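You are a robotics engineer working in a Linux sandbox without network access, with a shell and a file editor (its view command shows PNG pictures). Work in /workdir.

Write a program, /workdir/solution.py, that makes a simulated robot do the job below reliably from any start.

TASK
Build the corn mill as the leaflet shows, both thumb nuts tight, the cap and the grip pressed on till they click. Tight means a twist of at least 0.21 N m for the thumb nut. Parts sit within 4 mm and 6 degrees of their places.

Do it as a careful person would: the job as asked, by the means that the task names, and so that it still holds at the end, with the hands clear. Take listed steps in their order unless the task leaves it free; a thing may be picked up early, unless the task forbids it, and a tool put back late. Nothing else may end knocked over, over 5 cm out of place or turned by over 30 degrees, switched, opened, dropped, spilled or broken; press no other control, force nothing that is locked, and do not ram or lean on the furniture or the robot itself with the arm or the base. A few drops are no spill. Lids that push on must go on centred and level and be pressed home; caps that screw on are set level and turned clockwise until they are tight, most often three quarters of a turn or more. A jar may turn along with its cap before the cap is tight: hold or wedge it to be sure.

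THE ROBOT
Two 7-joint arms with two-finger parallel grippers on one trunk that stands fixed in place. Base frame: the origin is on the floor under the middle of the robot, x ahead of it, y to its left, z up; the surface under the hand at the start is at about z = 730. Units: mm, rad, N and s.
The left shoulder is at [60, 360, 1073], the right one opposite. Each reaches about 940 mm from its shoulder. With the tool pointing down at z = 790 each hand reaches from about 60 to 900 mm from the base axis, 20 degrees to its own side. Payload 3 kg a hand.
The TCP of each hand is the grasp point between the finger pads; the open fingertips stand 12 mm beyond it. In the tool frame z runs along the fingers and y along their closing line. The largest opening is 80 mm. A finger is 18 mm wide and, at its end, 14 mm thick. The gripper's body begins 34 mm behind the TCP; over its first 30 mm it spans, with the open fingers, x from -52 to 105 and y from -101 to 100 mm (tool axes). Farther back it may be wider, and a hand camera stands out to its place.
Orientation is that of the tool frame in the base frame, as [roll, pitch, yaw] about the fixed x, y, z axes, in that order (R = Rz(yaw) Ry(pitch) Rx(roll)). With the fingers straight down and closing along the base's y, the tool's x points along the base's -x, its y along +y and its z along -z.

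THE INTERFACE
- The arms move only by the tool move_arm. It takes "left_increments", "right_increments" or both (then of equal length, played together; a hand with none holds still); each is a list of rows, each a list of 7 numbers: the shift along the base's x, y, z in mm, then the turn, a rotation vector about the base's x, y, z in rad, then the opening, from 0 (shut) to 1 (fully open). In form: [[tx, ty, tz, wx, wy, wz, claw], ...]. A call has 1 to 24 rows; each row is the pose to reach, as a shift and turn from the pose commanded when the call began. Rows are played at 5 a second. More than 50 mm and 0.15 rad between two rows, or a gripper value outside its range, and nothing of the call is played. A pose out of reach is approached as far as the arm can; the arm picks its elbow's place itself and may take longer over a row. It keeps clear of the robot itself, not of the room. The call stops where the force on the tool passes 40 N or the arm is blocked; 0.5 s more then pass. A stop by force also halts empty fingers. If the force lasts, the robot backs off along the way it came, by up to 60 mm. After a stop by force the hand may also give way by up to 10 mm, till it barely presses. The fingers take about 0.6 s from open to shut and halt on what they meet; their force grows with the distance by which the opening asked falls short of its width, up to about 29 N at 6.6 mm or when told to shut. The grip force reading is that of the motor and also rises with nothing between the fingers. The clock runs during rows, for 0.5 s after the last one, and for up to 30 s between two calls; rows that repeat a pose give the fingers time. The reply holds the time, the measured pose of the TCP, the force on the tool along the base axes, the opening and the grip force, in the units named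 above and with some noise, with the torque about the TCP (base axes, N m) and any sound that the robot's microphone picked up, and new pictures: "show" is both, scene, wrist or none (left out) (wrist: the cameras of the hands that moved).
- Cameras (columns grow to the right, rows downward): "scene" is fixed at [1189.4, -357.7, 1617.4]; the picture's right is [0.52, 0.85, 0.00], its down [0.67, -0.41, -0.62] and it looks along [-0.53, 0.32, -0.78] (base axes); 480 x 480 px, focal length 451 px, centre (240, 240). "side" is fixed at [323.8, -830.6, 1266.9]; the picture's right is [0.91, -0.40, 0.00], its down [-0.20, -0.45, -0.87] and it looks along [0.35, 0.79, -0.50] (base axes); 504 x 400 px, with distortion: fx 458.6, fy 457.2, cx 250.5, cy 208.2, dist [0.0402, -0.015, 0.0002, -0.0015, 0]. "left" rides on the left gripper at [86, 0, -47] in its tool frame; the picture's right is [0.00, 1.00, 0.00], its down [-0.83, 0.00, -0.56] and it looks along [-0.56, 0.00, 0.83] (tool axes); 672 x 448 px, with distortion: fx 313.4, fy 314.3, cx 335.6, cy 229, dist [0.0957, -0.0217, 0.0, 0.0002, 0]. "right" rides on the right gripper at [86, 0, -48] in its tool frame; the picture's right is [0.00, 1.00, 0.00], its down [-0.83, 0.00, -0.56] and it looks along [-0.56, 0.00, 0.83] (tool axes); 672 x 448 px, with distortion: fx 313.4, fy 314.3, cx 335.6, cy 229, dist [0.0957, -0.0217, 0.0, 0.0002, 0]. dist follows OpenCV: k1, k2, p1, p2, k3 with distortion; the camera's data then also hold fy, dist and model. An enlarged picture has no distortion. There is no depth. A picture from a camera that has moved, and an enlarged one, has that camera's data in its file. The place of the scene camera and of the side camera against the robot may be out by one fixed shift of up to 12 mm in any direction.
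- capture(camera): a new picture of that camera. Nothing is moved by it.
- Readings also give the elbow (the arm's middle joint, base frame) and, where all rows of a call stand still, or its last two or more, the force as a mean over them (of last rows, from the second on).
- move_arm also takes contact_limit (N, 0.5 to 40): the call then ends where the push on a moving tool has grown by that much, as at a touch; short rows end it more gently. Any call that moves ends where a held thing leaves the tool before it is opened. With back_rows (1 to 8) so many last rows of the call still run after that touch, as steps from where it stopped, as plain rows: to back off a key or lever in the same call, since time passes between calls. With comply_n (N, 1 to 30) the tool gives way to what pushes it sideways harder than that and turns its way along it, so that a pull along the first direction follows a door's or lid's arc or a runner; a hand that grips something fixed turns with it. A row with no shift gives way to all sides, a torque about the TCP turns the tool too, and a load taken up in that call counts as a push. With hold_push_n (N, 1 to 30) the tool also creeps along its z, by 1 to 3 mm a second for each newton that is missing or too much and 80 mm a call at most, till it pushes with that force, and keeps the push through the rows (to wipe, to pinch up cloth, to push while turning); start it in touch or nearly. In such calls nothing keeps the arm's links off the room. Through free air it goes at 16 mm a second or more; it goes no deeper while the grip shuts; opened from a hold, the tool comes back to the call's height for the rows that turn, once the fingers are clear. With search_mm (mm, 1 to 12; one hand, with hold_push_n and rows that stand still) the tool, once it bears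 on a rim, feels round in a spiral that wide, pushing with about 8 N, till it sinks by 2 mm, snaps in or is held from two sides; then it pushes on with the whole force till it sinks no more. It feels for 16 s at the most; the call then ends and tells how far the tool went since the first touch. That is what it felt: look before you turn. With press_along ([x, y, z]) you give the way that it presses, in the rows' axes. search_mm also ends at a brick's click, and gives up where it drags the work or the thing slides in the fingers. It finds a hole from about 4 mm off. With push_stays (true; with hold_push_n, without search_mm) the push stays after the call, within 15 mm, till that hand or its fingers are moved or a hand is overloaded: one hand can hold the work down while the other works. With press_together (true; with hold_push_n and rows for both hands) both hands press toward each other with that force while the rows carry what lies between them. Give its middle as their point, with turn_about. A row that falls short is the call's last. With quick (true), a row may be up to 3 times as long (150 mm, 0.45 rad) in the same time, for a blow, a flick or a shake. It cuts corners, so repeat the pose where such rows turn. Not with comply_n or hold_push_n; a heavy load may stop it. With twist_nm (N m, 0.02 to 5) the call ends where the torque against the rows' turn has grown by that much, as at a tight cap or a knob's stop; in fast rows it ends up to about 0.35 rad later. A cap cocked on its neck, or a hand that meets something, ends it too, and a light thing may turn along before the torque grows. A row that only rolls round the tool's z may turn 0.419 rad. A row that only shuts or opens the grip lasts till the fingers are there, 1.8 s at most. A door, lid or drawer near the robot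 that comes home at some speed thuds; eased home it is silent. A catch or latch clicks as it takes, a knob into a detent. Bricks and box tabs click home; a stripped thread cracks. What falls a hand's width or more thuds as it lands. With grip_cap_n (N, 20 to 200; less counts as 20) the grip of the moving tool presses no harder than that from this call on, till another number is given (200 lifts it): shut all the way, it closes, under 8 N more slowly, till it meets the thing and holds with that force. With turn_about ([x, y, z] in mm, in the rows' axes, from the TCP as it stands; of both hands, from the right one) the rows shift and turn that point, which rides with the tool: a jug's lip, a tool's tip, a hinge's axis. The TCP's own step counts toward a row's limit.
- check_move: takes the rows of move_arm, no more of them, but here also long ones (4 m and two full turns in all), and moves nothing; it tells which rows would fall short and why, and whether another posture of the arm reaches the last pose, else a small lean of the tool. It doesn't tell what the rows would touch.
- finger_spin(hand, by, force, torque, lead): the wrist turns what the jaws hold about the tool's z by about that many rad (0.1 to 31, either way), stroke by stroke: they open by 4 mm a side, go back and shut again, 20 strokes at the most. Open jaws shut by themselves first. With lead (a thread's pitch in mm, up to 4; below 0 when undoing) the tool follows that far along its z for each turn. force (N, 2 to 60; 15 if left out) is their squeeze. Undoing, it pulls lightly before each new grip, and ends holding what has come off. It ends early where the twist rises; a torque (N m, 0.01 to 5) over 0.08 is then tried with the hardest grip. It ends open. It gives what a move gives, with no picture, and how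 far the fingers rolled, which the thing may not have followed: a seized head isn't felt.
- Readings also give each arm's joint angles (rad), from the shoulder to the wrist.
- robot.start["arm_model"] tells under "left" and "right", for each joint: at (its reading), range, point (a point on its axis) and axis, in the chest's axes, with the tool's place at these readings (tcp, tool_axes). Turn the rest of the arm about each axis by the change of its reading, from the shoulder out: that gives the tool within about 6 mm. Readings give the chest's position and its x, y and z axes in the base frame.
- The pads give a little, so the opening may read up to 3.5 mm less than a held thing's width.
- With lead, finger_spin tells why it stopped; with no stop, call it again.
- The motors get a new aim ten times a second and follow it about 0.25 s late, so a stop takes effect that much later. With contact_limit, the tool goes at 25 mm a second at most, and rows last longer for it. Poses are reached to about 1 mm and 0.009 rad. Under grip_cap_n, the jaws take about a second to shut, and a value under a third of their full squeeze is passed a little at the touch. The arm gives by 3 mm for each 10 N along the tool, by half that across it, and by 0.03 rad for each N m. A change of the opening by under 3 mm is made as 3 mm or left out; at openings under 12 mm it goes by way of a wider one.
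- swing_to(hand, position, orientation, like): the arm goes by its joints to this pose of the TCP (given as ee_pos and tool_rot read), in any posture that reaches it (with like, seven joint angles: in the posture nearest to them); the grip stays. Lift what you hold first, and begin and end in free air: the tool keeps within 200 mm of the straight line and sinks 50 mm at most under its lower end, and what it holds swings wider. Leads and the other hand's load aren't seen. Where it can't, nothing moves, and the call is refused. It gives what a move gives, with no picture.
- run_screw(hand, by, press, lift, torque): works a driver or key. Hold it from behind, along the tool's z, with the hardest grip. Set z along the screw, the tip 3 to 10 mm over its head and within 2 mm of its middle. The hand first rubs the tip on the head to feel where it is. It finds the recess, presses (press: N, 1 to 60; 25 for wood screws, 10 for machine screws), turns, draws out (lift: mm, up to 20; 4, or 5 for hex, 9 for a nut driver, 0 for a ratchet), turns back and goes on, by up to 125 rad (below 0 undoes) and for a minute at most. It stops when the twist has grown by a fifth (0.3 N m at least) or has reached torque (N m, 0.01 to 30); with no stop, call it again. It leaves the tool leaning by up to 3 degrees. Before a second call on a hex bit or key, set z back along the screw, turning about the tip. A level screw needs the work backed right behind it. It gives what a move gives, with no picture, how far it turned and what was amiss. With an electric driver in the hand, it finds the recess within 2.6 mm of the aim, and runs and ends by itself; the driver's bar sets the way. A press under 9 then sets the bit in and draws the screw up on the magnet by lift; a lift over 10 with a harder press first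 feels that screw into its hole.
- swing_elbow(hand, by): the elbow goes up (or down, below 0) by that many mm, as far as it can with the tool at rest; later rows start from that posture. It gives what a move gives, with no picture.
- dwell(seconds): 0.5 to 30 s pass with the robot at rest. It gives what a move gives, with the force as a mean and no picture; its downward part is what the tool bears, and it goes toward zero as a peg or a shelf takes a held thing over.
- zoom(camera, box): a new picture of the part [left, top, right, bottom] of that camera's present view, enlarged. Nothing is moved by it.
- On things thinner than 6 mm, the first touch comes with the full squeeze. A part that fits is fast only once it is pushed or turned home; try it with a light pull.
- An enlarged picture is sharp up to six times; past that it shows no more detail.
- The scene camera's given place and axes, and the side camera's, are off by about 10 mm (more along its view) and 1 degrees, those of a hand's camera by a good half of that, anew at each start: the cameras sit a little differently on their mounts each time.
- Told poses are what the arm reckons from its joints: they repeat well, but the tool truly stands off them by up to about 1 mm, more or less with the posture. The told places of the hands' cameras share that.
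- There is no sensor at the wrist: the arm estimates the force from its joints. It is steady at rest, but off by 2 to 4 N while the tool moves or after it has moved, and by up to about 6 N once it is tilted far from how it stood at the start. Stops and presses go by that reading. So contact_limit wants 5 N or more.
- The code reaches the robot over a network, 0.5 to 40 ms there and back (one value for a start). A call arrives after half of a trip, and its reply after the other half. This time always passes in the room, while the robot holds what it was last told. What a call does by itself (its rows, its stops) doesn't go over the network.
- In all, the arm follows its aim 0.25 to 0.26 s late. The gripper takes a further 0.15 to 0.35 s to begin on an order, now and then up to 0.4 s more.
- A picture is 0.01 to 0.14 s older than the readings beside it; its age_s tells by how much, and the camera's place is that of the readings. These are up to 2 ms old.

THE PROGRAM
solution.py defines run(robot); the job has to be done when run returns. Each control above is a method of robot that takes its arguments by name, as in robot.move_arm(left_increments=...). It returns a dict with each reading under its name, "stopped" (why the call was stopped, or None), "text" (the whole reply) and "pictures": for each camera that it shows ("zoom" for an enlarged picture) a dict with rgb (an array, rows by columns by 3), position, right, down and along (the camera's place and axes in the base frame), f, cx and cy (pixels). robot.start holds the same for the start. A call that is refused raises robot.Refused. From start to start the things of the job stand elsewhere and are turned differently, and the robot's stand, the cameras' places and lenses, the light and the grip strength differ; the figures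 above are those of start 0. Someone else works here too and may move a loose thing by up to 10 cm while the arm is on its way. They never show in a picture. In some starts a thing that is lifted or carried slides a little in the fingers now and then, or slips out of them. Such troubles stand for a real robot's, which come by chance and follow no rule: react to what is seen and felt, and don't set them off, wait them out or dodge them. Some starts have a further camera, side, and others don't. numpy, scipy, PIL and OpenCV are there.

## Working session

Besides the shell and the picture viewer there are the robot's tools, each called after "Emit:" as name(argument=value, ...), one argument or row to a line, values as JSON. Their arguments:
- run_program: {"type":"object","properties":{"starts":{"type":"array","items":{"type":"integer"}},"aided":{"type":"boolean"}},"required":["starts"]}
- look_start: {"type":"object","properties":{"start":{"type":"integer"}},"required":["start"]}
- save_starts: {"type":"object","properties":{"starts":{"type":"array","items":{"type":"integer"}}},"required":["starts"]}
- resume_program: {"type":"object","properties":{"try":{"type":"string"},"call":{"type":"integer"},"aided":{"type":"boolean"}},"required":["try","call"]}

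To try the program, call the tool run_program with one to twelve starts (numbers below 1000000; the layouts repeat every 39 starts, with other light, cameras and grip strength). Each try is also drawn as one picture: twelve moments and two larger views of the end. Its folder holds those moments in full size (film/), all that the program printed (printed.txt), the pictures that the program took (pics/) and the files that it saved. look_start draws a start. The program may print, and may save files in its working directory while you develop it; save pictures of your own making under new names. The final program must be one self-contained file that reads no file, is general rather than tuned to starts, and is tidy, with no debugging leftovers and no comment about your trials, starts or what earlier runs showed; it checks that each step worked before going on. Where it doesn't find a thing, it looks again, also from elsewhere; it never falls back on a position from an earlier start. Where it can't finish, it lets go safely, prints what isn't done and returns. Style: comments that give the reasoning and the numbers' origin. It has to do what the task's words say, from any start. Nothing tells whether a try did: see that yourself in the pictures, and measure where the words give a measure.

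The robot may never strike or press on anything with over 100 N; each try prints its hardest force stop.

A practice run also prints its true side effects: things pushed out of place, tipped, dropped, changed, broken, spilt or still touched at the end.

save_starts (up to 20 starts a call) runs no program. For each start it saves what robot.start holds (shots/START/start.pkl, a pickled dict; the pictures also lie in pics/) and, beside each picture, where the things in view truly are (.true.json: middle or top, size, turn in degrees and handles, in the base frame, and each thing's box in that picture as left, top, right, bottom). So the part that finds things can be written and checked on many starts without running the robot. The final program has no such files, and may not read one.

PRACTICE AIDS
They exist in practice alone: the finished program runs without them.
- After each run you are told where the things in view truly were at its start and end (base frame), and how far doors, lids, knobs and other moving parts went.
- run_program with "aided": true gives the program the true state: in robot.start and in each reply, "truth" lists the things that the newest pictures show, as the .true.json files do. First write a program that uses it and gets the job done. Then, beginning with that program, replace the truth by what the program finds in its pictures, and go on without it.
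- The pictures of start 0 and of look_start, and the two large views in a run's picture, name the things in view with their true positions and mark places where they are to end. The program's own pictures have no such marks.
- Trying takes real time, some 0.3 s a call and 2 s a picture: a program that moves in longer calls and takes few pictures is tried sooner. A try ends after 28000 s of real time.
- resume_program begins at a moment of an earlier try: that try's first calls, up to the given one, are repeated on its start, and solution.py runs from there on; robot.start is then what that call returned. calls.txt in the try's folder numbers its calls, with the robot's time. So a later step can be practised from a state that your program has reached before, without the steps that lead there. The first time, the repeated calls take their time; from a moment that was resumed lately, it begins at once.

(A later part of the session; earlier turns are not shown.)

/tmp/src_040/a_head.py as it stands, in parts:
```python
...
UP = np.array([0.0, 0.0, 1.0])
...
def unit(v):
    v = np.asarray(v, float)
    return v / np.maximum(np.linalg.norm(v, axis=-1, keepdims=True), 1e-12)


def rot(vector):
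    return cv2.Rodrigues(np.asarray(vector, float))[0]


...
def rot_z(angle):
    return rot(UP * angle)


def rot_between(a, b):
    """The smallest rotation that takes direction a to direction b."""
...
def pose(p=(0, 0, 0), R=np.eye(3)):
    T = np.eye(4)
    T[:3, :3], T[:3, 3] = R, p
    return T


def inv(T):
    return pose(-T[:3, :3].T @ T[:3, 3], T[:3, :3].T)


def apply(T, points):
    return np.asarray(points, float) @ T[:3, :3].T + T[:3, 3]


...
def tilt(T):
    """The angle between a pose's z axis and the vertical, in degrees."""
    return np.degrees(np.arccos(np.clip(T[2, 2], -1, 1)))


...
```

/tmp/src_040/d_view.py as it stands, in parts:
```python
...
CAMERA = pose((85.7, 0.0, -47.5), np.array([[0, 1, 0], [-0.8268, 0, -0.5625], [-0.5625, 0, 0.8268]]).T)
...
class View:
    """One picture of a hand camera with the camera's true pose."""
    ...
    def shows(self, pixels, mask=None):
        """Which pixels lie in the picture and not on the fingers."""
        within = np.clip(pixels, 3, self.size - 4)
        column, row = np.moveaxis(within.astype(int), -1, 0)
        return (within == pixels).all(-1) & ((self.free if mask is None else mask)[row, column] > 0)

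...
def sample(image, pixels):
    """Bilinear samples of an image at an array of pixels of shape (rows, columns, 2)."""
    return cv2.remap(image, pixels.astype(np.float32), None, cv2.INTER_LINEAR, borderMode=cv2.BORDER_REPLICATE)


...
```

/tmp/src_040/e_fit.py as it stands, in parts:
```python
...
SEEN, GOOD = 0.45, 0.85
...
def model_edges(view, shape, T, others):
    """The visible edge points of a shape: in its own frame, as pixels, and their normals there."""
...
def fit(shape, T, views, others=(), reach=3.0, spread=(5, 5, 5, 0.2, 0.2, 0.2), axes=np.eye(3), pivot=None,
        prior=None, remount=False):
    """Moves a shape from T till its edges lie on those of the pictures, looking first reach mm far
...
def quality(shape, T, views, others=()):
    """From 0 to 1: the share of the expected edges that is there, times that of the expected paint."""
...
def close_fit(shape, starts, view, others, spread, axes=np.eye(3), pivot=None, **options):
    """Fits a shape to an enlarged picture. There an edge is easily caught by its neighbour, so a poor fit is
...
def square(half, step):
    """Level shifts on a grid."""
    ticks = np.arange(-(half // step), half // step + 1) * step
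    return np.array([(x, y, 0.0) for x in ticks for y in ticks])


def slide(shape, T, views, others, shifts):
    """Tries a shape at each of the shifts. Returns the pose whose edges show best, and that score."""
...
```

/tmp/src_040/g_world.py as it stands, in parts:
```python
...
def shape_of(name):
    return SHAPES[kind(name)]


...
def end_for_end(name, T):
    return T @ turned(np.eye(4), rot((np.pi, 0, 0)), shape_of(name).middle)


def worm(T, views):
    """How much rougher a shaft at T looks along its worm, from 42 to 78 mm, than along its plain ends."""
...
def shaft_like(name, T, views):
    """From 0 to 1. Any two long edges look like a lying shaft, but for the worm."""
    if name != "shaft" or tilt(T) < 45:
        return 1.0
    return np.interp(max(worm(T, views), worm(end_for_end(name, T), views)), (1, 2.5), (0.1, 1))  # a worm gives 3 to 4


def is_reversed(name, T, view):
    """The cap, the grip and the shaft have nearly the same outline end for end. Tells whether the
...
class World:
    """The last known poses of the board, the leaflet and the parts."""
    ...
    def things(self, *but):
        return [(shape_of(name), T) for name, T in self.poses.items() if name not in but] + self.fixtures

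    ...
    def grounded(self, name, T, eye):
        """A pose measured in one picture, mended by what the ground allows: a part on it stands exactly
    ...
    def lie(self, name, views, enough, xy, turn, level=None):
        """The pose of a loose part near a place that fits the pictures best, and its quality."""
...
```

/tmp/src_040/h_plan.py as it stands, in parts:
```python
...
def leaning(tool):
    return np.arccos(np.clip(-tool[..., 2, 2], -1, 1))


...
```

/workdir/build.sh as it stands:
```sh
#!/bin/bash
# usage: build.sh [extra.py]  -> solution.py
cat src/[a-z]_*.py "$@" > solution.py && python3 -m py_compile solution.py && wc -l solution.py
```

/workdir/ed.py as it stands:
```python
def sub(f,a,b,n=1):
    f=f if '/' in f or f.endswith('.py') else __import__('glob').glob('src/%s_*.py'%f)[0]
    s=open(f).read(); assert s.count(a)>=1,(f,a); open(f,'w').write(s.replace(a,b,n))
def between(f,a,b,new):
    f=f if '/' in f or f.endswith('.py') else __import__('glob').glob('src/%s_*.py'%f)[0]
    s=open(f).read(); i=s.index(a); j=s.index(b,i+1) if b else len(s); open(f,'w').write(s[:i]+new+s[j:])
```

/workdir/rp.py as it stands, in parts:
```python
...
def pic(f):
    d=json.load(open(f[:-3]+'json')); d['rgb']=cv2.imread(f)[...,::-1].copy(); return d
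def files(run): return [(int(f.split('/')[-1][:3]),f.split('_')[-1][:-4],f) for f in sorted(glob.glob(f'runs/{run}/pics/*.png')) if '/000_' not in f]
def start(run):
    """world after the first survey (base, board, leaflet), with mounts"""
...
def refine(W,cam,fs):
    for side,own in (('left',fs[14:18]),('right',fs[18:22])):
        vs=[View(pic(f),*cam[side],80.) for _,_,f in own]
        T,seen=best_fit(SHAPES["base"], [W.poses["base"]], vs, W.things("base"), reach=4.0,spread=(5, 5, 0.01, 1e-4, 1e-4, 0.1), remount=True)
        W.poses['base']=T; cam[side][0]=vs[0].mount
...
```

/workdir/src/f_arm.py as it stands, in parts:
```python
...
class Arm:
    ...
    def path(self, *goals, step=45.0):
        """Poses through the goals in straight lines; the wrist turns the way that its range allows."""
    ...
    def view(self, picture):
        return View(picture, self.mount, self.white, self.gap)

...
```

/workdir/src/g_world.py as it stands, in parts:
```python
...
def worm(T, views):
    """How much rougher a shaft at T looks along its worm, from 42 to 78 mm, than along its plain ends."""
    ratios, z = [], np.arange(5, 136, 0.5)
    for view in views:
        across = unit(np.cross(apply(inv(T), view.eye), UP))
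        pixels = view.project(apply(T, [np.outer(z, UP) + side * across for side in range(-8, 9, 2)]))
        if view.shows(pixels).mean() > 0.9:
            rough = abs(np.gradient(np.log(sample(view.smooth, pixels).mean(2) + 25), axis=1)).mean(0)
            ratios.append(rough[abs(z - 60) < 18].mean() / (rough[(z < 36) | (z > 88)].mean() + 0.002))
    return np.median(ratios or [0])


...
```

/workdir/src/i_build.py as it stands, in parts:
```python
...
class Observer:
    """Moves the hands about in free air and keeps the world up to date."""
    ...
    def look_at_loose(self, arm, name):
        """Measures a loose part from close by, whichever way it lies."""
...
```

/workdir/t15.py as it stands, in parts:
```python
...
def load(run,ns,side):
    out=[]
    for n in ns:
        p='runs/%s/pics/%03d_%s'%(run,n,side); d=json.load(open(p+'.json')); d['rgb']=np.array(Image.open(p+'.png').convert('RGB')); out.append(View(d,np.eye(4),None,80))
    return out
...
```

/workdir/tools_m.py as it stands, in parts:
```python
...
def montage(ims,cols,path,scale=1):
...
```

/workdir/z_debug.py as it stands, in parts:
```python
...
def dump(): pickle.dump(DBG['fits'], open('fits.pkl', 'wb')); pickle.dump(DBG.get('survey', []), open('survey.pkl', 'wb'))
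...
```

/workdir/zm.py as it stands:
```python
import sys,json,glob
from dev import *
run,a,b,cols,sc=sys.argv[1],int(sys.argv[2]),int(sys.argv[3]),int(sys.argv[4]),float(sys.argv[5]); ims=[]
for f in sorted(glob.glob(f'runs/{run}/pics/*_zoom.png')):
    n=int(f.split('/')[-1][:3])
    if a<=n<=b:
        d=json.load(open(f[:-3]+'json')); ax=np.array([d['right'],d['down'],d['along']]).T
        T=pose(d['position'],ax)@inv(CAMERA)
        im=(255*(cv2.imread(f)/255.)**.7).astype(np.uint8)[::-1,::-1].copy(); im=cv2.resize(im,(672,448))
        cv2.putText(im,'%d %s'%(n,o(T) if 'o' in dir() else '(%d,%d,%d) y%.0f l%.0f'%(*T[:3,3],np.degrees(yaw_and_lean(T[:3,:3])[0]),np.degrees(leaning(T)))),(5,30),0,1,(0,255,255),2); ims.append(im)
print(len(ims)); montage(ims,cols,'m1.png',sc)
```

Emit:
run_program(
  starts=[562],
  aided=true,
)

```text
start 562: the program ran to its end; ended at 51 s after 33 calls; force stops 0; side effects: none; picture: runs/041_start562/film.png
truly, at the start (base frame, mm): mill base middle [650.0, -25.0, 823.0], turned -90.0 degrees; masa pan middle [528.0, 226.0, 759.0], turned 111.0 degrees; bed stone middle [770.0, 195.0, 763.0], turned -90.0 degrees; runner stone middle [783.0, 400.0, 763.0], turned -19.0 degrees; corn hopper middle [525.0, -253.0, 767.0], turned -64.0 degrees; feed shaft middle [640.0, 360.0, 812.0], turned -90.0 degrees; mill bridge middle [785.0, -25.0, 755.0], turned -90.0 degrees; red nylon bush middle [586.0, 374.0, 751.0], turned 20.0 degrees; mill crank middle [731.0, -344.0, 762.0], turned -84.0 degrees; thumb nut middle [710.0, -215.0, 750.0], turned -90.0 degrees; thumb nut middle [705.0, -402.0, 750.0], turned -94.0 degrees; black shaft cap middle [785.0, -225.0, 751.0], turned -90.0 degrees; wooden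 grip middle [869.0, -303.0, 742.0], turned 87.0 degrees; cream prep board middle [670.0, -25.0, 749.0], turned -90.0 degrees
truly, at the end (base frame, mm): mill base middle [650.0, -25.0, 823.0], turned -90.0 degrees; masa pan middle [528.0, 226.0, 759.0], turned 111.0 degrees; bed stone middle [770.0, 195.0, 763.0], turned -90.0 degrees; runner stone middle [783.0, 400.0, 763.0], turned -19.0 degrees; corn hopper middle [525.0, -253.0, 767.0], turned -64.0 degrees; feed shaft middle [640.0, 360.0, 812.0], turned -90.0 degrees; mill bridge middle [785.0, -25.0, 755.0], turned -90.0 degrees; red nylon bush middle [586.0, 374.0, 751.0], turned 20.0 degrees; mill crank middle [731.0, -344.0, 762.0], turned -84.0 degrees; thumb nut middle [710.0, -215.0, 750.0], turned -90.0 degrees; thumb nut middle [705.0, -402.0, 750.0], turned -94.0 degrees; black shaft cap middle [785.0, -225.0, 751.0], turned -90.0 degrees; wooden grip middle [869.0, -303.0, 742.0], turned 87.0 degrees; dial middle [590.0, -710.0, 948.0], turned to 0.0 degrees (shut 0.0, open 355.0); kitchen timer middle [590.0, -710.0, 917.0], turned -100.0 degrees; kitchen scale middle [850.0, -720.0, 909.0], turned -86.0 degrees
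truly, parts that move: dial turns from 0 (shut) to 355 (open) degrees: 0 at the start, 0 to 0 on the way, 0 at the end
lookout [599. -43. 992.] 0.0 [ 0.38  0.47  0.31  1.64 -0.16  1.06 -0.24] 28
lean [ 582.  -19. 1009.] 64.0 [ 0.55  0.2   0.08  2.12  2.29  0.41 -2.52] 4
back [ 582.  -18. 1009.] 64.0 [ 0.55  0.2   0.08  2.12  2.27  0.4  -2.5 ] 4
upright [ 581.  -20. 1009.] 0.0 [ 0.9   0.36 -0.3   1.77  0.12  1.03 -0.44] 23
lookout [599. -43. 992.] 0.0 [ 0.88  0.47 -0.28  1.64  0.15  1.06 -0.42] 25
lean [ 582.  -19. 1009.] 64.0 [ 0.67  0.21 -0.04  2.11  2.44  0.37 -2.68] 2
back [ 582.  -20. 1009.] 64.0 [ 0.68  0.21 -0.04  2.1   2.43  0.35 -2.66] 2
upright [ 582.  -19. 1008.] 0.0 [ 0.95  0.37 -0.37  1.76  0.15  1.03 -0.46] 29
lookout [598. -43. 991.] 0.0 [ 0.94  0.47 -0.35  1.65  0.18  1.06 -0.44] 32
lean [ 583.  -18. 1009.] 64.0 [ 0.76  0.21 -0.12  2.08  2.65  0.31 -2.91] 7
back [ 582.  -19. 1008.] 64.0 [ 0.76  0.21 -0.12  2.09  2.64  0.32 -2.9 ] 7
upright [ 582.  -20. 1009.] 0.0 [ 0.66  0.35 -0.03  1.76  0.01  1.03 -0.38] 3
lean [ 582.  -18. 1009.] 64.0 [ 0.57  0.2   0.05  2.12  2.28  0.4  -2.51] 3
unwind [ 582.  -18. 1009.] [ 0.57  0.2   0.05  2.12  2.28  0.4  -2.51]
up [ 582.  -19. 1080.] [ 0.57  0.09  0.09  2.11  2.05  0.32 -2.25]
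unwound [ 582.  -18. 1080.] 0.0 [ 0.67  0.29 -0.04  1.66  0.02  1.2  -0.37] 3
parked [ 579.  374. 1079.] 0.0 [ 0.01 -0.09 -0.03  2.15 -0.01  1.08 -0.02] 1
```

```bash
cd /workdir; ./build.sh; export OMP_NUM_THREADS=1 OPENBLAS_NUM_THREADS=1; python3 zm.py 040_start503 195 310 3 0.7; cat runs/040_start503/printed.txt
```

```text
2184 solution.py
9
Trouble: the shaft slipped out of the fingers
Trouble: the shaft is not where it was
Trouble: the shaft is not where it was
Trouble: the shaft is not where it was
Trouble: the shaft is not where it was
Trouble: the shaft is not where it was
Trouble: the shaft is not where it was
Trouble: the shaft is not where it was
Not built in: shaft, bridge, nut1, nut2, bush, crank, cap, grip
given up after 8 tries: the shaft is not where it was
```

View /workdir/m1.png

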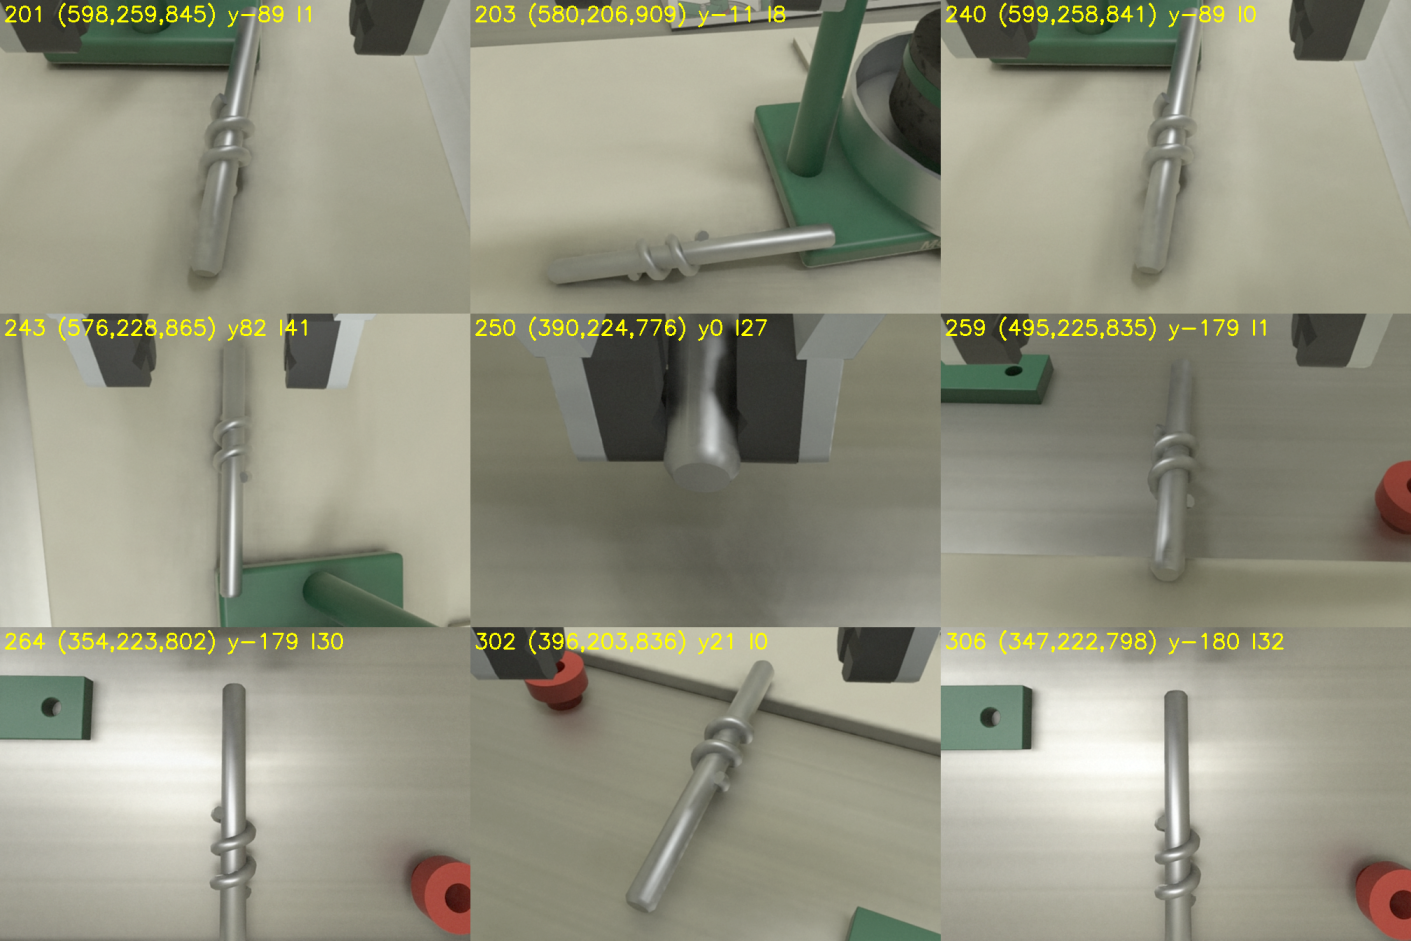

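```bash
cd /workdir; export OMP_NUM_THREADS=1 OPENBLAS_NUM_THREADS=1; cat > t503.py <<'E'
from rp import *
import os
run='040_start503'
if not os.path.exists('/tmp/w503.pkl'):
    W,cam,views,fs=start(run); refine(W,cam,fs); pickle.dump((W.poses,W.board,cam),open('/tmp/w503.pkl','wb'))
poses,board,cam=pickle.load(open('/tmp/w503.pkl','rb')); W=World(); W.poses=poses; W.board=board
sh=shape_of('shaft')
def v(n,gap): return View(pic(f'runs/{run}/pics/{n}_zoom.png'),*cam['left'],gap)
ims=[]
for a,bs,xy,turn in ((201,(203,243),(580,200),np.pi/2),(259,(264,),(442,225),0),(302,(306,348,390),(442,225),0)):
    V=v(a,60.)
    best=max((W.lie('shaft',[V],GOOD,np.array([xy[0]+dx,xy[1]+dy,750.]),turn+t) for dx in (-15,0,15) for dy in (-15,0,15) for t in (0,np.pi)),key=lambda p:p[1]) if a!=201 else None
    if a==201:
        c=[]
        for x in range(570,600,8):
          for y in range(150,230,15):
            for t in (-0.15,0,0.15):
                T=pose((x,y,756),rot_z(-np.pi/2+t)@rot((0,np.radians(84),0)))@pose(-sh.middle)
                c.append(slide(sh,T,[V],W.things(),square(9,1.5)))
        c.sort(key=lambda p:-p[1])
        best=max((close_fit(sh,[T],V,W.things(),(4,4,2,.1,.1,.1),axes=T[:3,:3],reach=5.) for T,_ in c[:5]),key=lambda p:p[1])
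    T,s=best
    if is_reversed('shaft',T,V): T=end_for_end('shaft',T); T,s=close_fit(sh,[T],V,W.things(),(4,4,2,.1,.1,.1),axes=T[:3,:3],reach=5.)
    T=W.grounded('shaft',T,V.eye)
    print(a,T[:3,3].round(),T[:3,2].round(2),round(s,2),worm(T,[V]),worm(end_for_end('shaft',T),[V]))
    for b in bs:
        U=v(b,34.); T2,s=close_fit(sh,[T],U,W.things(),(4,4,2,.1,.1,.1),axes=T[:3,:3],reach=5.)
        print('  ',b,T2[:3,3].round(),T2[:3,2].round(2),round(s,2),worm(T2,[U]),worm(end_for_end('shaft',T2),[U]),shaft_like('shaft',T2,[U]),is_reversed('shaft',T2,U))
E
time python3 t503.py; grep -n "SEEN\b.*=\|GOOD.*=" src/e_fit.py; grep -n "def shows" -A10 src/d_view.py; grep -n "def sample" -A10 src/*.py
```

```text
201 [609. 275. 747.] [-0.11 -0.98  0.19] 0.79 2.8465576 1.8152865
   203 [610. 276. 746.] [-0.11 -0.98  0.16] 0.77 3.491392 1.1112454 1.0 False
   243 [609. 276. 750.] [-0.1  -0.99  0.13] 0.86 3.9508526 1.0591325 1.0 False
259 [423. 223. 731.] [-0.03  0.13  0.99] 0.71 0.0 0.0
   264 [447. 229. 734.] [-0.29 -0.02  0.96] 0.83 0.67494786 0.75116795 1.0 False
302 [512. 223. 751.] [-1.   -0.   -0.09] 0.92 3.7967362 0.9408037
   306 [511. 223. 748.] [-1.   -0.01 -0.03] 0.44 0.0 0.0 0.1 False
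   348 [513. 223. 752.] [-0.99 -0.02 -0.12] 0.46 0.0 0.0 0.1 False
   390 [512. 224. 749.] [-0.99  0.   -0.12] 0.98 0.0 0.0 0.1 False
2:SEEN, GOOD = 0.45, 0.85
84:    def shows(self, pixels, mask=None):
85-        """Which pixels lie in the picture and not on the fingers."""
86-        within = np.clip(pixels, 3, self.size - 4)
87-        column, row = np.moveaxis(within.astype(int), -1, 0)
88-        return (within == pixels).all(-1) & ((self.free if mask is None else mask)[row, column] > 0)
89-
90-    def scale(self, point):
91-        """Pixels per mm at a point."""
92-        return self.f[0] / max((point - self.eye) @ self.T[:3, 2], 20.0)
93-
94-
src/d_view.py:95:def sample(image, pixels):
src/d_view.py-96-    """Bilinear samples of an image at an array of pixels of shape (rows, columns, 2)."""
src/d_view.py-97-    return cv2.remap(image, pixels.astype(np.float32), None, cv2.INTER_LINEAR, borderMode=cv2.BORDER_REPLICATE)
src/d_view.py-98-
src/d_view.py-99-
src/d_view.py-100-def white_of(views):
src/d_view.py-101-    """The colour of the board and the table, which fill the brighter part of these pictures."""
src/d_view.py-102-    pixels = np.vstack([view.smooth[:280:4, ::4].reshape(-1, 3) for view in views]) + 4
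src/d_view.py-103-    return np.median(pixels[pixels[:, 1] > np.percentile(pixels[:, 1], 55)], axis=0)
src/d_view.py-104-
src/d_view.py-105-
real	0m12.513s
user	0m12.895s
sys	0m0.265s
```

```bash
cd /workdir; export OMP_NUM_THREADS=1 OPENBLAS_NUM_THREADS=1; cat > /tmp/e2.py <<'E'
from ed import sub
sub('g','''    """How much rougher a shaft at T looks along its worm, from 42 to 78 mm, than along its plain ends."""''',
'''    """How much rougher a shaft at T looks along its worm, from 42 to 78 mm, than along its plain ends.
    Where no picture shows enough of both, the answer is halfway between a plain rod's and a worm's."""''')
sub('g','''        if view.shows(pixels).mean() > 0.9:
            rough = abs(np.gradient(np.log(sample(view.smooth, pixels).mean(2) + 25), axis=1)).mean(0)
            ratios.append(rough[abs(z - 60) < 18].mean() / (rough[(z < 36) | (z > 88)].mean() + 0.002))
    return np.median(ratios or [0])''','''        threaded, plain = view.shows(pixels).all(0) & [abs(z - 60) < 18, (z < 36) | (z > 88)]
        if min(threaded.sum(), plain.sum()) > 55:
            rough = abs(np.gradient(np.log(sample(view.smooth, pixels).mean(2) + 25), axis=1)).mean(0)
            ratios.append(rough[threaded].mean() / (rough[plain].mean() + 0.002))
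    return np.median(ratios or [2])''')
E
PYTHONPATH=. python3 /tmp/e2.py; ./build.sh; cat > t503b.py <<'E'
from rp import *
run='040_start503'
poses,board,cam=pickle.load(open('/tmp/w503.pkl','rb')); W=World(); W.poses=poses; W.board=board
sh=shape_of('shaft')
def v(n,gap): return View(pic(f'runs/{run}/pics/{n}_zoom.png'),*cam['left'],gap)
class A:
    def __init__(s,view): s.v=view
    def zoom(s,*a): return s.v
O=Observer.__new__(Observer); O.world=W
zs=[n for n,k,f in files(run) if k=='zoom' and n>255]; print(zs)
T0=pose((512,223,751),rot_between(UP,unit(np.array([-1,0,-.09]))))
for n in zs:
    d=pic(f'runs/{run}/pics/{n}_zoom.png'); lean=leaning(pose(d['position'],np.array([d['right'],d['down'],d['along']]).T)@inv(CAMERA))
    if n==259: W.poses['shaft']=pose((515,225,742),rot_between(UP,np.array([-1.,0,0])))
    elif lean<0.2 or 'shaft' not in W.poses: W.poses['shaft']=T0
    V=v(n,60. if lean<0.2 else 34.)
    try:
        O.look_at_loose(A(V),'shaft'); T=W.poses['shaft']
        s=close_fit(sh,[T],V,W.things('shaft'),(.1,.1,.1,.001,.001,.001))[1]
        print(n,round(lean,2),T[:3,3].round(1),apply(T,(0,0,125)).round(1),round(s,2),worm(T,[V]),worm(end_for_end('shaft',T),[V]))
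    except Trouble as t: print(n,t)
E
time python3 t503b.py; cat src/e_fit.py | sed -n 60,170p
```

```text
2186 solution.py
[259, 264, 302, 306, 344, 348, 388, 390, 429, 433, 468, 472]
259 0.01 [516.5 225.3 747.6] [391.6 224.1 741.6] 0.54 3.925723 2.5325458
264 0.52 [504.1 234.6 753.5] [380.2 232.7 737.3] 0.55 4.633985 0.7326259
302 0.0 [512.4 223.5 750.2] [387.9 223.3 739. ] 0.94 3.770072 0.9202895
306 0.56 [506.5 234.  738.8] [381.5 232.7 739.4] 0.58 3.6440663 0.62152195
344 0.0 [512.4 223.5 750.1] [387.9 223.3 738.8] 0.9 3.5345078 0.8693984
348 0.55 [504.9 234.4 747. ] [380.2 232.7 737.9] 0.62 3.930417 0.6045388
388 0.0 [512.4 223.8 747.6] [387.5 224.2 742.9] 0.54 4.5015864 1.8402096
390 0.56 [509.3 223.6 751.4] [385.1 224.  737.1] 0.8 6.4977417 0.77003735
429 0.01 [435.6 225.3 730.1] [440.5 229.5 854.9] 0.57 0.2683258 2.0
433 the shaft is not where it was
468 0.01 [512.5 223.5 749.9] [388.1 223.4 738.6] 0.91 3.6886399 0.92914456
472 0.57 [505.7 234.1 740.8] [380.7 232.7 738.8] 0.6 3.4455562 0.58130866
    stiffness[6:, 6:] = np.diag(1 / np.square([2, 2, 2, 0.003, 0.003, 0.003]))  # what calibrate leaves open
    size = 12 if remount else 6
    for reach in np.geomspace(reach, 0.4, 5).repeat(2):
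        middle, back = apply(T, pivot), inv(views[0].mount) @ mount
        H = stiffness.copy()
        g = stiffness @ np.r_[apply(prior, pivot) - middle, rotvec(prior[:3, :3] @ T[:3, :3].T),
                              back[:3, 3], rotvec(back[:3, :3])]
        for view in views:
            local, pixels, normals = model_edges(view, shape, T, others)
            if len(local) < 6:
                continue
            scale, points, R = view.scale(apply(T, shape.middle)), apply(T, local), view.T[:3, :3]
            within = max(reach * scale, 2.5)
            offsets, weights = nearest_edges(view, pixels, normals, within)
            shift = np.stack([((view.project(points + e) - pixels) * normals).sum(1) * 10 for e in np.eye(3) / 10], 1)
            J = np.c_[shift, np.cross(points - middle, shift), -shift @ R, -np.cross(points - view.eye, shift) @ R]
            # Errors of neighbouring points go together, so a picture counts as 60 points at the most.
            weights = weights / (1 + (2.5 * offsets / within) ** 2) ** 2
            weights = weights * min(1, 60 / len(local)) / (0.5 + 0.1 * scale) ** 2
            H += J.T @ (J * weights[:, None])
            g += J.T @ (weights * offsets)
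        step = np.linalg.solve(H[:size, :size], g[:size])
        T = shifted(turned(T, rot(step[3:6]), middle), step[:3])
        for view in views if remount else ():
            view.set_mount(view.mount @ pose(step[6:9], rot(step[9:])))
    return T


def quality(shape, T, views, others=()):
    """From 0 to 1: the share of the expected edges that is there, times that of the expected paint."""
    edges, paints = [], {colour: [] for colour in PAINTS}
    for view in views:
        local, pixels, normals = model_edges(view, shape, T, others)
        if len(local) < 6:
            continue
        tolerance = 1.0 + 0.2 * view.scale(apply(T, shape.middle))
        offsets, weights = nearest_edges(view, pixels, normals, 2 * tolerance)
        edges.extend(np.sqrt(weights) * np.exp(-0.5 * (offsets / tolerance) ** 2))
        skin = apply(T, shape.skin)
        seen = visible(view, skin, [(shape, T), *others])
        for colour in PAINTS:
            chosen = seen & (shape.skin_colour == colour)
            if chosen.any():
                paints[colour].extend(view.paint(colour, view.project(skin[chosen])[None])[0])
    if len(edges) < 15:
        return 0.0
    glare = 1.7 if len(views) == 1 else 1.0  # in a close look, highlights may wash out half of the paint
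    painted = [glare * np.mean(shares) + 0.2 for shares in paints.values() if len(shares) > 8]
    return np.mean(edges) * min([1.0] + painted)


def best_fit(shape, starts, views, others, enough=GOOD, **options):
    """Fits a shape from one start after the other till it fits well. Returns the best pose and its quality."""
    best = (None, -1.0)
    for T in starts:
        T = fit(shape, T, views, others, **options)
        best = max(best, (T, quality(shape, T, views, others)), key=lambda pair: pair[1])
        if best[1] > enough:
            break
    return best


def close_fit(shape, starts, view, others, spread, axes=np.eye(3), pivot=None, **options):
    """Fits a shape to an enlarged picture. There an edge is easily caught by its neighbour, so a poor fit is
    begun again from poses scattered round the best one so far and round the likeliest start, the first."""
    pivot, chance = shape.middle if pivot is None else pivot, np.random.default_rng(0)
    options.update(spread=spread, axes=axes, pivot=pivot)

    def merit(T, seen):
        off = np.r_[(apply(T, pivot) - apply(starts[0], pivot)) @ axes, rotvec(T[:3, :3] @ starts[0][:3, :3].T) @ axes]
        return seen - min(0.012 * np.linalg.norm(off / spread), 0.08)

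    best = best_fit(shape, starts, [view], others, **options)
    for count, size in enumerate([0, 0.4] + [1, 0.4, 1, 1] * 4):
        if best[1] > GOOD:
            break
        prior, off = starts[0] if count % 2 else best[0], size * chance.normal(size=6) * spread
        start = shifted(turned(prior, rot(axes @ off[3:]), apply(prior, pivot)), axes @ off[:3])
        T = fit(shape, start, [view], others, prior=prior, **options)
        found = T, quality(shape, T, [view], others)
        best = found if merit(*found) > merit(*best) + 0.02 else best  # less than that is noise
    return best


def square(half, step):
    """Level shifts on a grid."""
    ticks = np.arange(-(half // step), half // step + 1) * step
    return np.array([(x, y, 0.0) for x in ticks for y in ticks])


def slide(shape, T, views, others, shifts):
    """Tries a shape at each of the shifts. Returns the pose whose edges show best, and that score."""
    total, count = np.zeros(len(shifts)), np.zeros(len(shifts))
    for view in views:
        local, _, normals = model_edges(view, shape, T, others)
        if len(local) < 6:
            continue
        thin = len(local) // 70 + 1
        pixels = view.project(apply(T, local[::thin]) + shifts[:, None])
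        xx, xy, yy = np.moveaxis(sample(view.tensor, pixels), -1, 0)
        nx, ny = normals[::thin].T
        across = np.maximum(xx * nx * nx + 2 * xy * nx * ny + yy * ny * ny, 0)
        # An edge is a change across the expected line and none along it; texture has both.
        strength = np.clip((np.sqrt(across) - np.sqrt(np.maximum(xx + yy - across, 0))) / 0.04, 0, 1)
        shown = view.shows(pixels)
        total += (strength * shown).sum(1)
        count += shown.sum(1)
    score = total / (count + 30)
    return shifted(T, shifts[score.argmax()]), score.max()


real	0m5.024s
user	0m4.914s
sys	0m0.104s
```

```bash
cd /workdir; export OMP_NUM_THREADS=1 OPENBLAS_NUM_THREADS=1; sed -n 1,60p src/e_fit.py; grep -n '"shaft"' -A4 src/c_parts.py; grep -n "def draw\|def overlay" -A14 dev.py; cat > t503c.py <<'E'
from rp import *
run='040_start503'
poses,board,cam=pickle.load(open('/tmp/w503.pkl','rb')); W=World(); W.poses=poses; W.board=board
sh=shape_of('shaft'); ims=[]
T0=pose((512.4,223.5,750.2),rot_between(UP,unit(np.array([-1,0,-.09]))))
for n,gap in ((264,34),(306,34),(390,34),(388,60),(429,60),(259,60)):
    f=f'runs/{run}/pics/{n}_zoom.png'; V=View(pic(f),*cam['left'],gap); im=cv2.imread(f)
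    T1=fit(sh,T0,[V],[],spread=(4,4,2,.1,.1,.1),axes=T0[:3,:3],reach=5.)
    T2=fit(sh,T0,[V],[],spread=(4,4,2,.1,.1,.1),axes=T0[:3,:3],reach=2.)
    print(n,im.shape,[round(quality(sh,T,[V]),2) for T in (T0,T1,T2)],T1[:3,3].round(1),T2[:3,3].round(1))
    for T,c in ((T0,(0,0,255)),(T1,(0,255,0))):
        for p in model_edges(V,sh,T,[])[1]: cv2.circle(im,(int(p[0]),int(p[1])),1,c,-1)
    ims.append(cv2.resize(im,(672,448)))
montage(ims,3,'m1.png',0.8)
E
python3 t503c.py
```

```text
# Qualities of a fit in an enlarged picture: a right one has 0.7 to 0.99, a wrong one mostly under 0.4.
SEEN, GOOD = 0.45, 0.85


def visible(view, points, things):
    keep = view.shows(view.project(points)) & ((points - view.eye) @ view.T[:3, 2] > 20)
    keep[keep] = ~hidden(things, view.eye, points[keep])
    return keep


def model_edges(view, shape, T, others):
    """The visible edge points of a shape: in its own frame, as pixels, and their normals there."""
    local, tangents = shape.edges(apply(inv(T), view.eye))
    keep = visible(view, apply(T, local), [(shape, T), *others])
    local, tangents = local[keep], tangents[keep]
    pixels = view.project(apply(T, local))
    along = unit(view.project(apply(T, local + 0.1 * tangents)) - pixels)
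    return local, pixels, along[:, ::-1] * [-1, 1]


def share_shown(view, shape, T, others):
    """The share of a shape's edges that a camera sees; the shape itself hides about half of them."""
    return len(model_edges(view, shape, T, others)[0]) / len(shape.edges(apply(inv(T), view.eye))[0])


def nearest_edges(view, pixels, normals, reach):
    """Looks across each model edge, up to reach pixels either way. Returns the offset of the
    best step in colour there and its weight, from 0 (none) to 1 (a clear step)."""
    pitch = max(0.5, reach / 14)
    span = max(1, round(1.3 / pitch))
    count = int(reach / pitch) + span + 2
    offsets = np.arange(-count, count + 1) * pitch
    across = pixels[:, None] + offsets[:, None] * normals[:, None]
    along = normals[:, None, ::-1] * [-1, 1]
    profile = sum(sample(view.smooth, across + k * along) for k in (-3, -1.5, 0, 1.5, 3)) / 5
    step = np.linalg.norm(profile[:, 2 * span:] - profile[:, :-2 * span], axis=2)
    # Divided by the brightness, an edge is as strong in shade as in light.
    contrast = (step / (profile[:, span:-span].mean(2) + 25))[:, 1:-1]
    offsets = offsets[span + 1:-span - 1]
    peak = (step[:, 1:-1] >= step[:, :-2]) & (step[:, 1:-1] > step[:, 2:])
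    weight = np.clip((contrast - 0.03) / 0.1, 0, 1) * peak
    merit = weight * np.sqrt(np.minimum(contrast, 0.4)) * np.exp(-1.2 * (offsets / reach) ** 2)
    rows, best = np.arange(len(step)), merit.argmax(1)
    before, top, after = (step[rows, best + k] for k in range(3))
    fine = np.clip(0.5 * (before - after) / np.minimum(before - 2 * top + after, -1e-6), -0.5, 0.5)
    return offsets[best] + fine * pitch, weight[rows, best]


def fit(shape, T, views, others=(), reach=3.0, spread=(5, 5, 5, 0.2, 0.2, 0.2), axes=np.eye(3), pivot=None,
        prior=None, remount=False):
    """Moves a shape from T till its edges lie on those of the pictures, looking first reach mm far
    and then ever nearer. Spread tells how far it is likely to be from the prior pose (or T), along
    and about the axes (mm, rad) through the pivot, a point of the shape. With remount, the mount
    of the camera that took the views is corrected as well."""
    prior, mount = T if prior is None else prior, views[0].mount
    pivot = shape.middle if pivot is None else pivot
    weigh = np.kron(np.eye(2), axes) / spread
    stiffness = np.zeros((12, 12))
    stiffness[:6, :6] = weigh @ weigh.T
    stiffness[6:, 6:] = np.diag(1 / np.square([2, 2, 2, 0.003, 0.003, 0.003]))  # what calibrate leaves open
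31:    "shaft": Shape(Lathe("steel", [(0, 0), (4.5, 0), (6, 1.5, 0), (6, 40, 0), (0, 40)]),
32-                   *(Lathe("steel", [(0, z), (11.5, z, 0), (11.5, z + 2, 0), (0, z + 2)]) for z in (49, 69)),
33-                   Lathe("steel", [(0, 80), (6, 80, 0), (6, 139.5, 0), (4.5, 141), (0, 141)])),
34-    # The bridge is 10 mm thick; its rounded edge shows 0.7 mm lower.
35-    "bridge": Shape(Box("green", (-124, 124), (-16, 16), (0, 9.3)), bore_mouth(10.6, 10, (0, 0)),
7:def draw(v,shape,T,others=(),gam=.7):
8-    im=(255*(v.rgb[...,::-1]/255.)**gam).astype(np.uint8).copy()
9-    for u in model_edges(v,shape,T,others)[1]: cv2.circle(im,tuple((u*8).astype(int).tolist()),8,(255,0,255),-1,cv2.LINE_AA,3)
10-    return im
11-NAMES={'mill base':'base','masa pan':'pan','bed stone':'bed','runner stone':'runner','corn hopper':'hopper','feed shaft':'shaft','mill bridge':'bridge','red nylon bush':'bush','mill crank':'crank','thumb nut':'nut','black shaft cap':'cap','wooden grip':'grip'}
12-def true_poses(s):
13-    out=[]
14-    for t in truth(s):
15-        n=NAMES.get(t['name'])
16-        if n:
17-            R=rot_z(np.radians(t['yaw']-(90 if n=='crank' else 0))); out.append((n,pose(np.array(t['centre'])-R@SHAPES[n].middle,R),t['tilt']))
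18-    return out
19-def unslim(d):
20-    d=dict(d); d['rgb']=cv2.imdecode(d['rgb'],1); return mkview(d)
21-class Rb: Refused=type('Refused',(Exception,),{})
264 (448, 672, 3) [np.float64(0.21), np.float64(0.51), np.float64(0.27)] [511.7 222.7 744.2] [512.7 222.1 751.4]
306 (448, 672, 3) [np.float64(0.23), np.float64(0.44), np.float64(0.36)] [510.9 222.8 747.7] [512.5 226.9 750.2]
390 (448, 672, 3) [np.float64(0.75), np.float64(0.98), np.float64(0.98)] [511.9 224.1 748.8] [512.  224.2 748.3]
388 (448, 672, 3) [np.float64(0.36), np.float64(0.59), np.float64(0.59)] [510.8 223.7 744.2] [511.3 223.9 745.5]
429 (448, 672, 3) [np.float64(0.38), np.float64(0.57), np.float64(0.52)] [510.2 223.4 743.6] [510.9 223.7 745. ]
259 (448, 672, 3) [np.float64(0.4), np.float64(0.62), np.float64(0.62)] [510.2 223.8 744.1] [512.9 224.1 750.2]
```

View /workdir/m1.png

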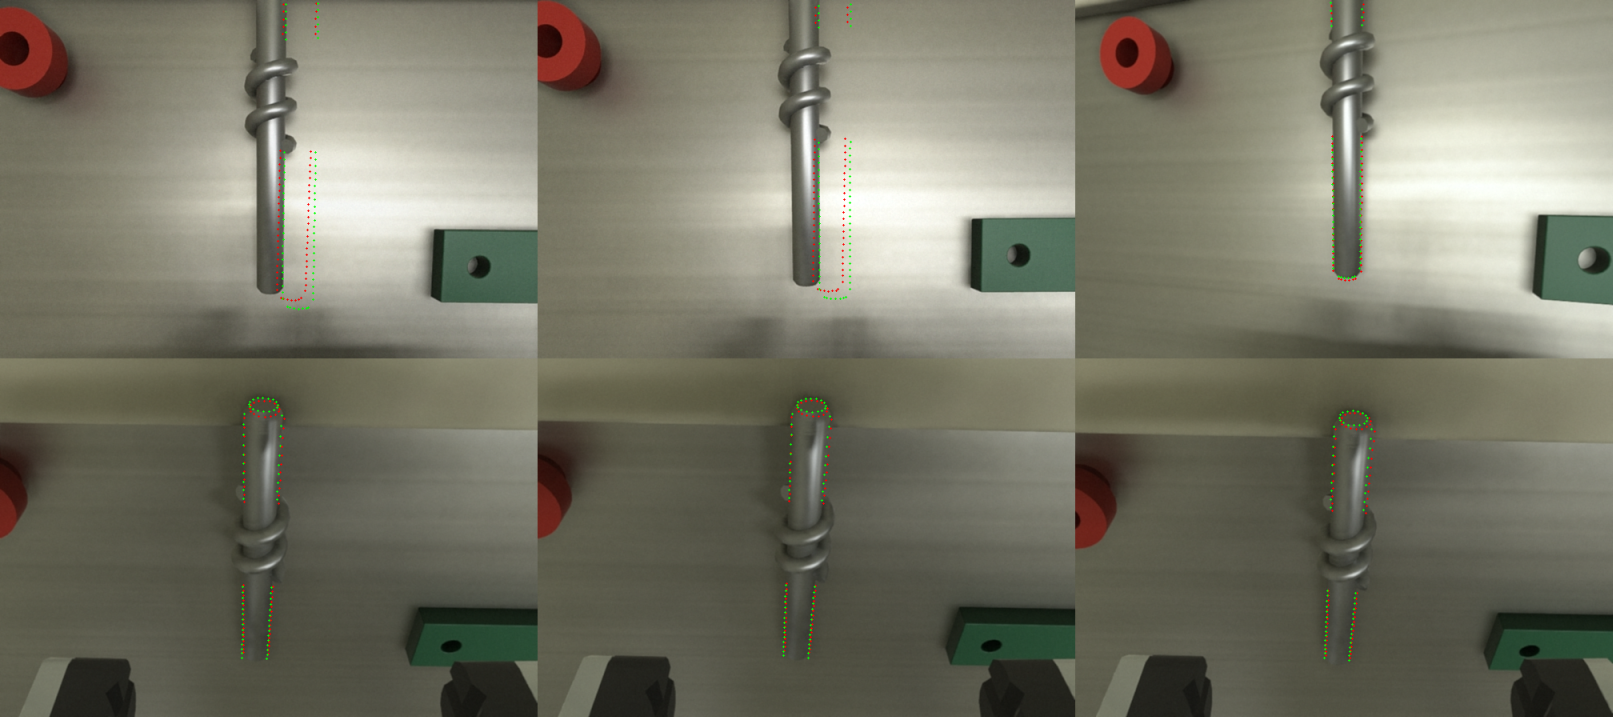

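```bash
cd /workdir; export OMP_NUM_THREADS=1 OPENBLAS_NUM_THREADS=1; cat > /tmp/e3.py <<'E'
from ed import sub
sub('i','''            found = again if again[1] > found[1] + 0.04 else found
''','''            # Seen along its length, a lying shaft looks much like a standing one.
            risen = name == "shaft" and tilt(again[0]) < 45 < tilt(T)
            found = again if again[1] > found[1] + (0.25 if risen else 0.04) else found
''')
E
PYTHONPATH=. python3 /tmp/e3.py; ./build.sh; sed -i "s/\*cam\['left'\],gap)/*cam['right' if n in (264,306,348,472,433) else 'left'],gap)/" t503b.py; python3 t503b.py
```

```text
2188 solution.py
[259, 264, 302, 306, 344, 348, 388, 390, 429, 433, 468, 472]
259 0.01 [516.5 225.3 747.6] [391.6 224.1 741.6] 0.54 3.925723 2.5325458
264 0.52 [511.4 224.1 751.4] [387.2 224.  737.1] 0.87 6.1192026 1.0614543
302 0.0 [512.4 223.5 750.2] [387.9 223.3 739. ] 0.94 3.770072 0.9202895
306 0.56 [510.1 224.  753.8] [386.1 223.9 737.4] 0.85 5.9286695 0.9244118
344 0.0 [512.4 223.5 750.1] [387.9 223.3 738.8] 0.9 3.5345078 0.8693984
348 0.55 [510.4 224.1 752.7] [386.3 223.9 737.2] 0.85 6.012271 0.88310975
388 0.0 [512.4 223.8 747.6] [387.5 224.2 742.9] 0.54 4.5015864 1.8402096
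390 0.56 [509.3 223.6 751.4] [385.1 224.  737.1] 0.8 6.4977417 0.77003735
429 0.01 [512.1 223.8 747.5] [387.2 224.4 743.8] 0.51 4.4412336 1.7204993
433 the shaft is not where it was
468 0.01 [512.5 223.5 749.9] [388.1 223.4 738.6] 0.91 3.6886399 0.92914456
472 0.57 [510.4 224.  753. ] [386.4 223.9 737.3] 0.85 5.6935253 0.90358084
```

```bash
cd /workdir; ./build.sh; cp -r src /tmp/src_042; awk 'length>120' solution.py | wc -l; python3 -m pyflakes solution.py 2>&1 | head; python3 -c "import solution"; grep -c "print(" solution.py
```

```text
2188 solution.py
0
python3.13: No module named pyflakes
2
```

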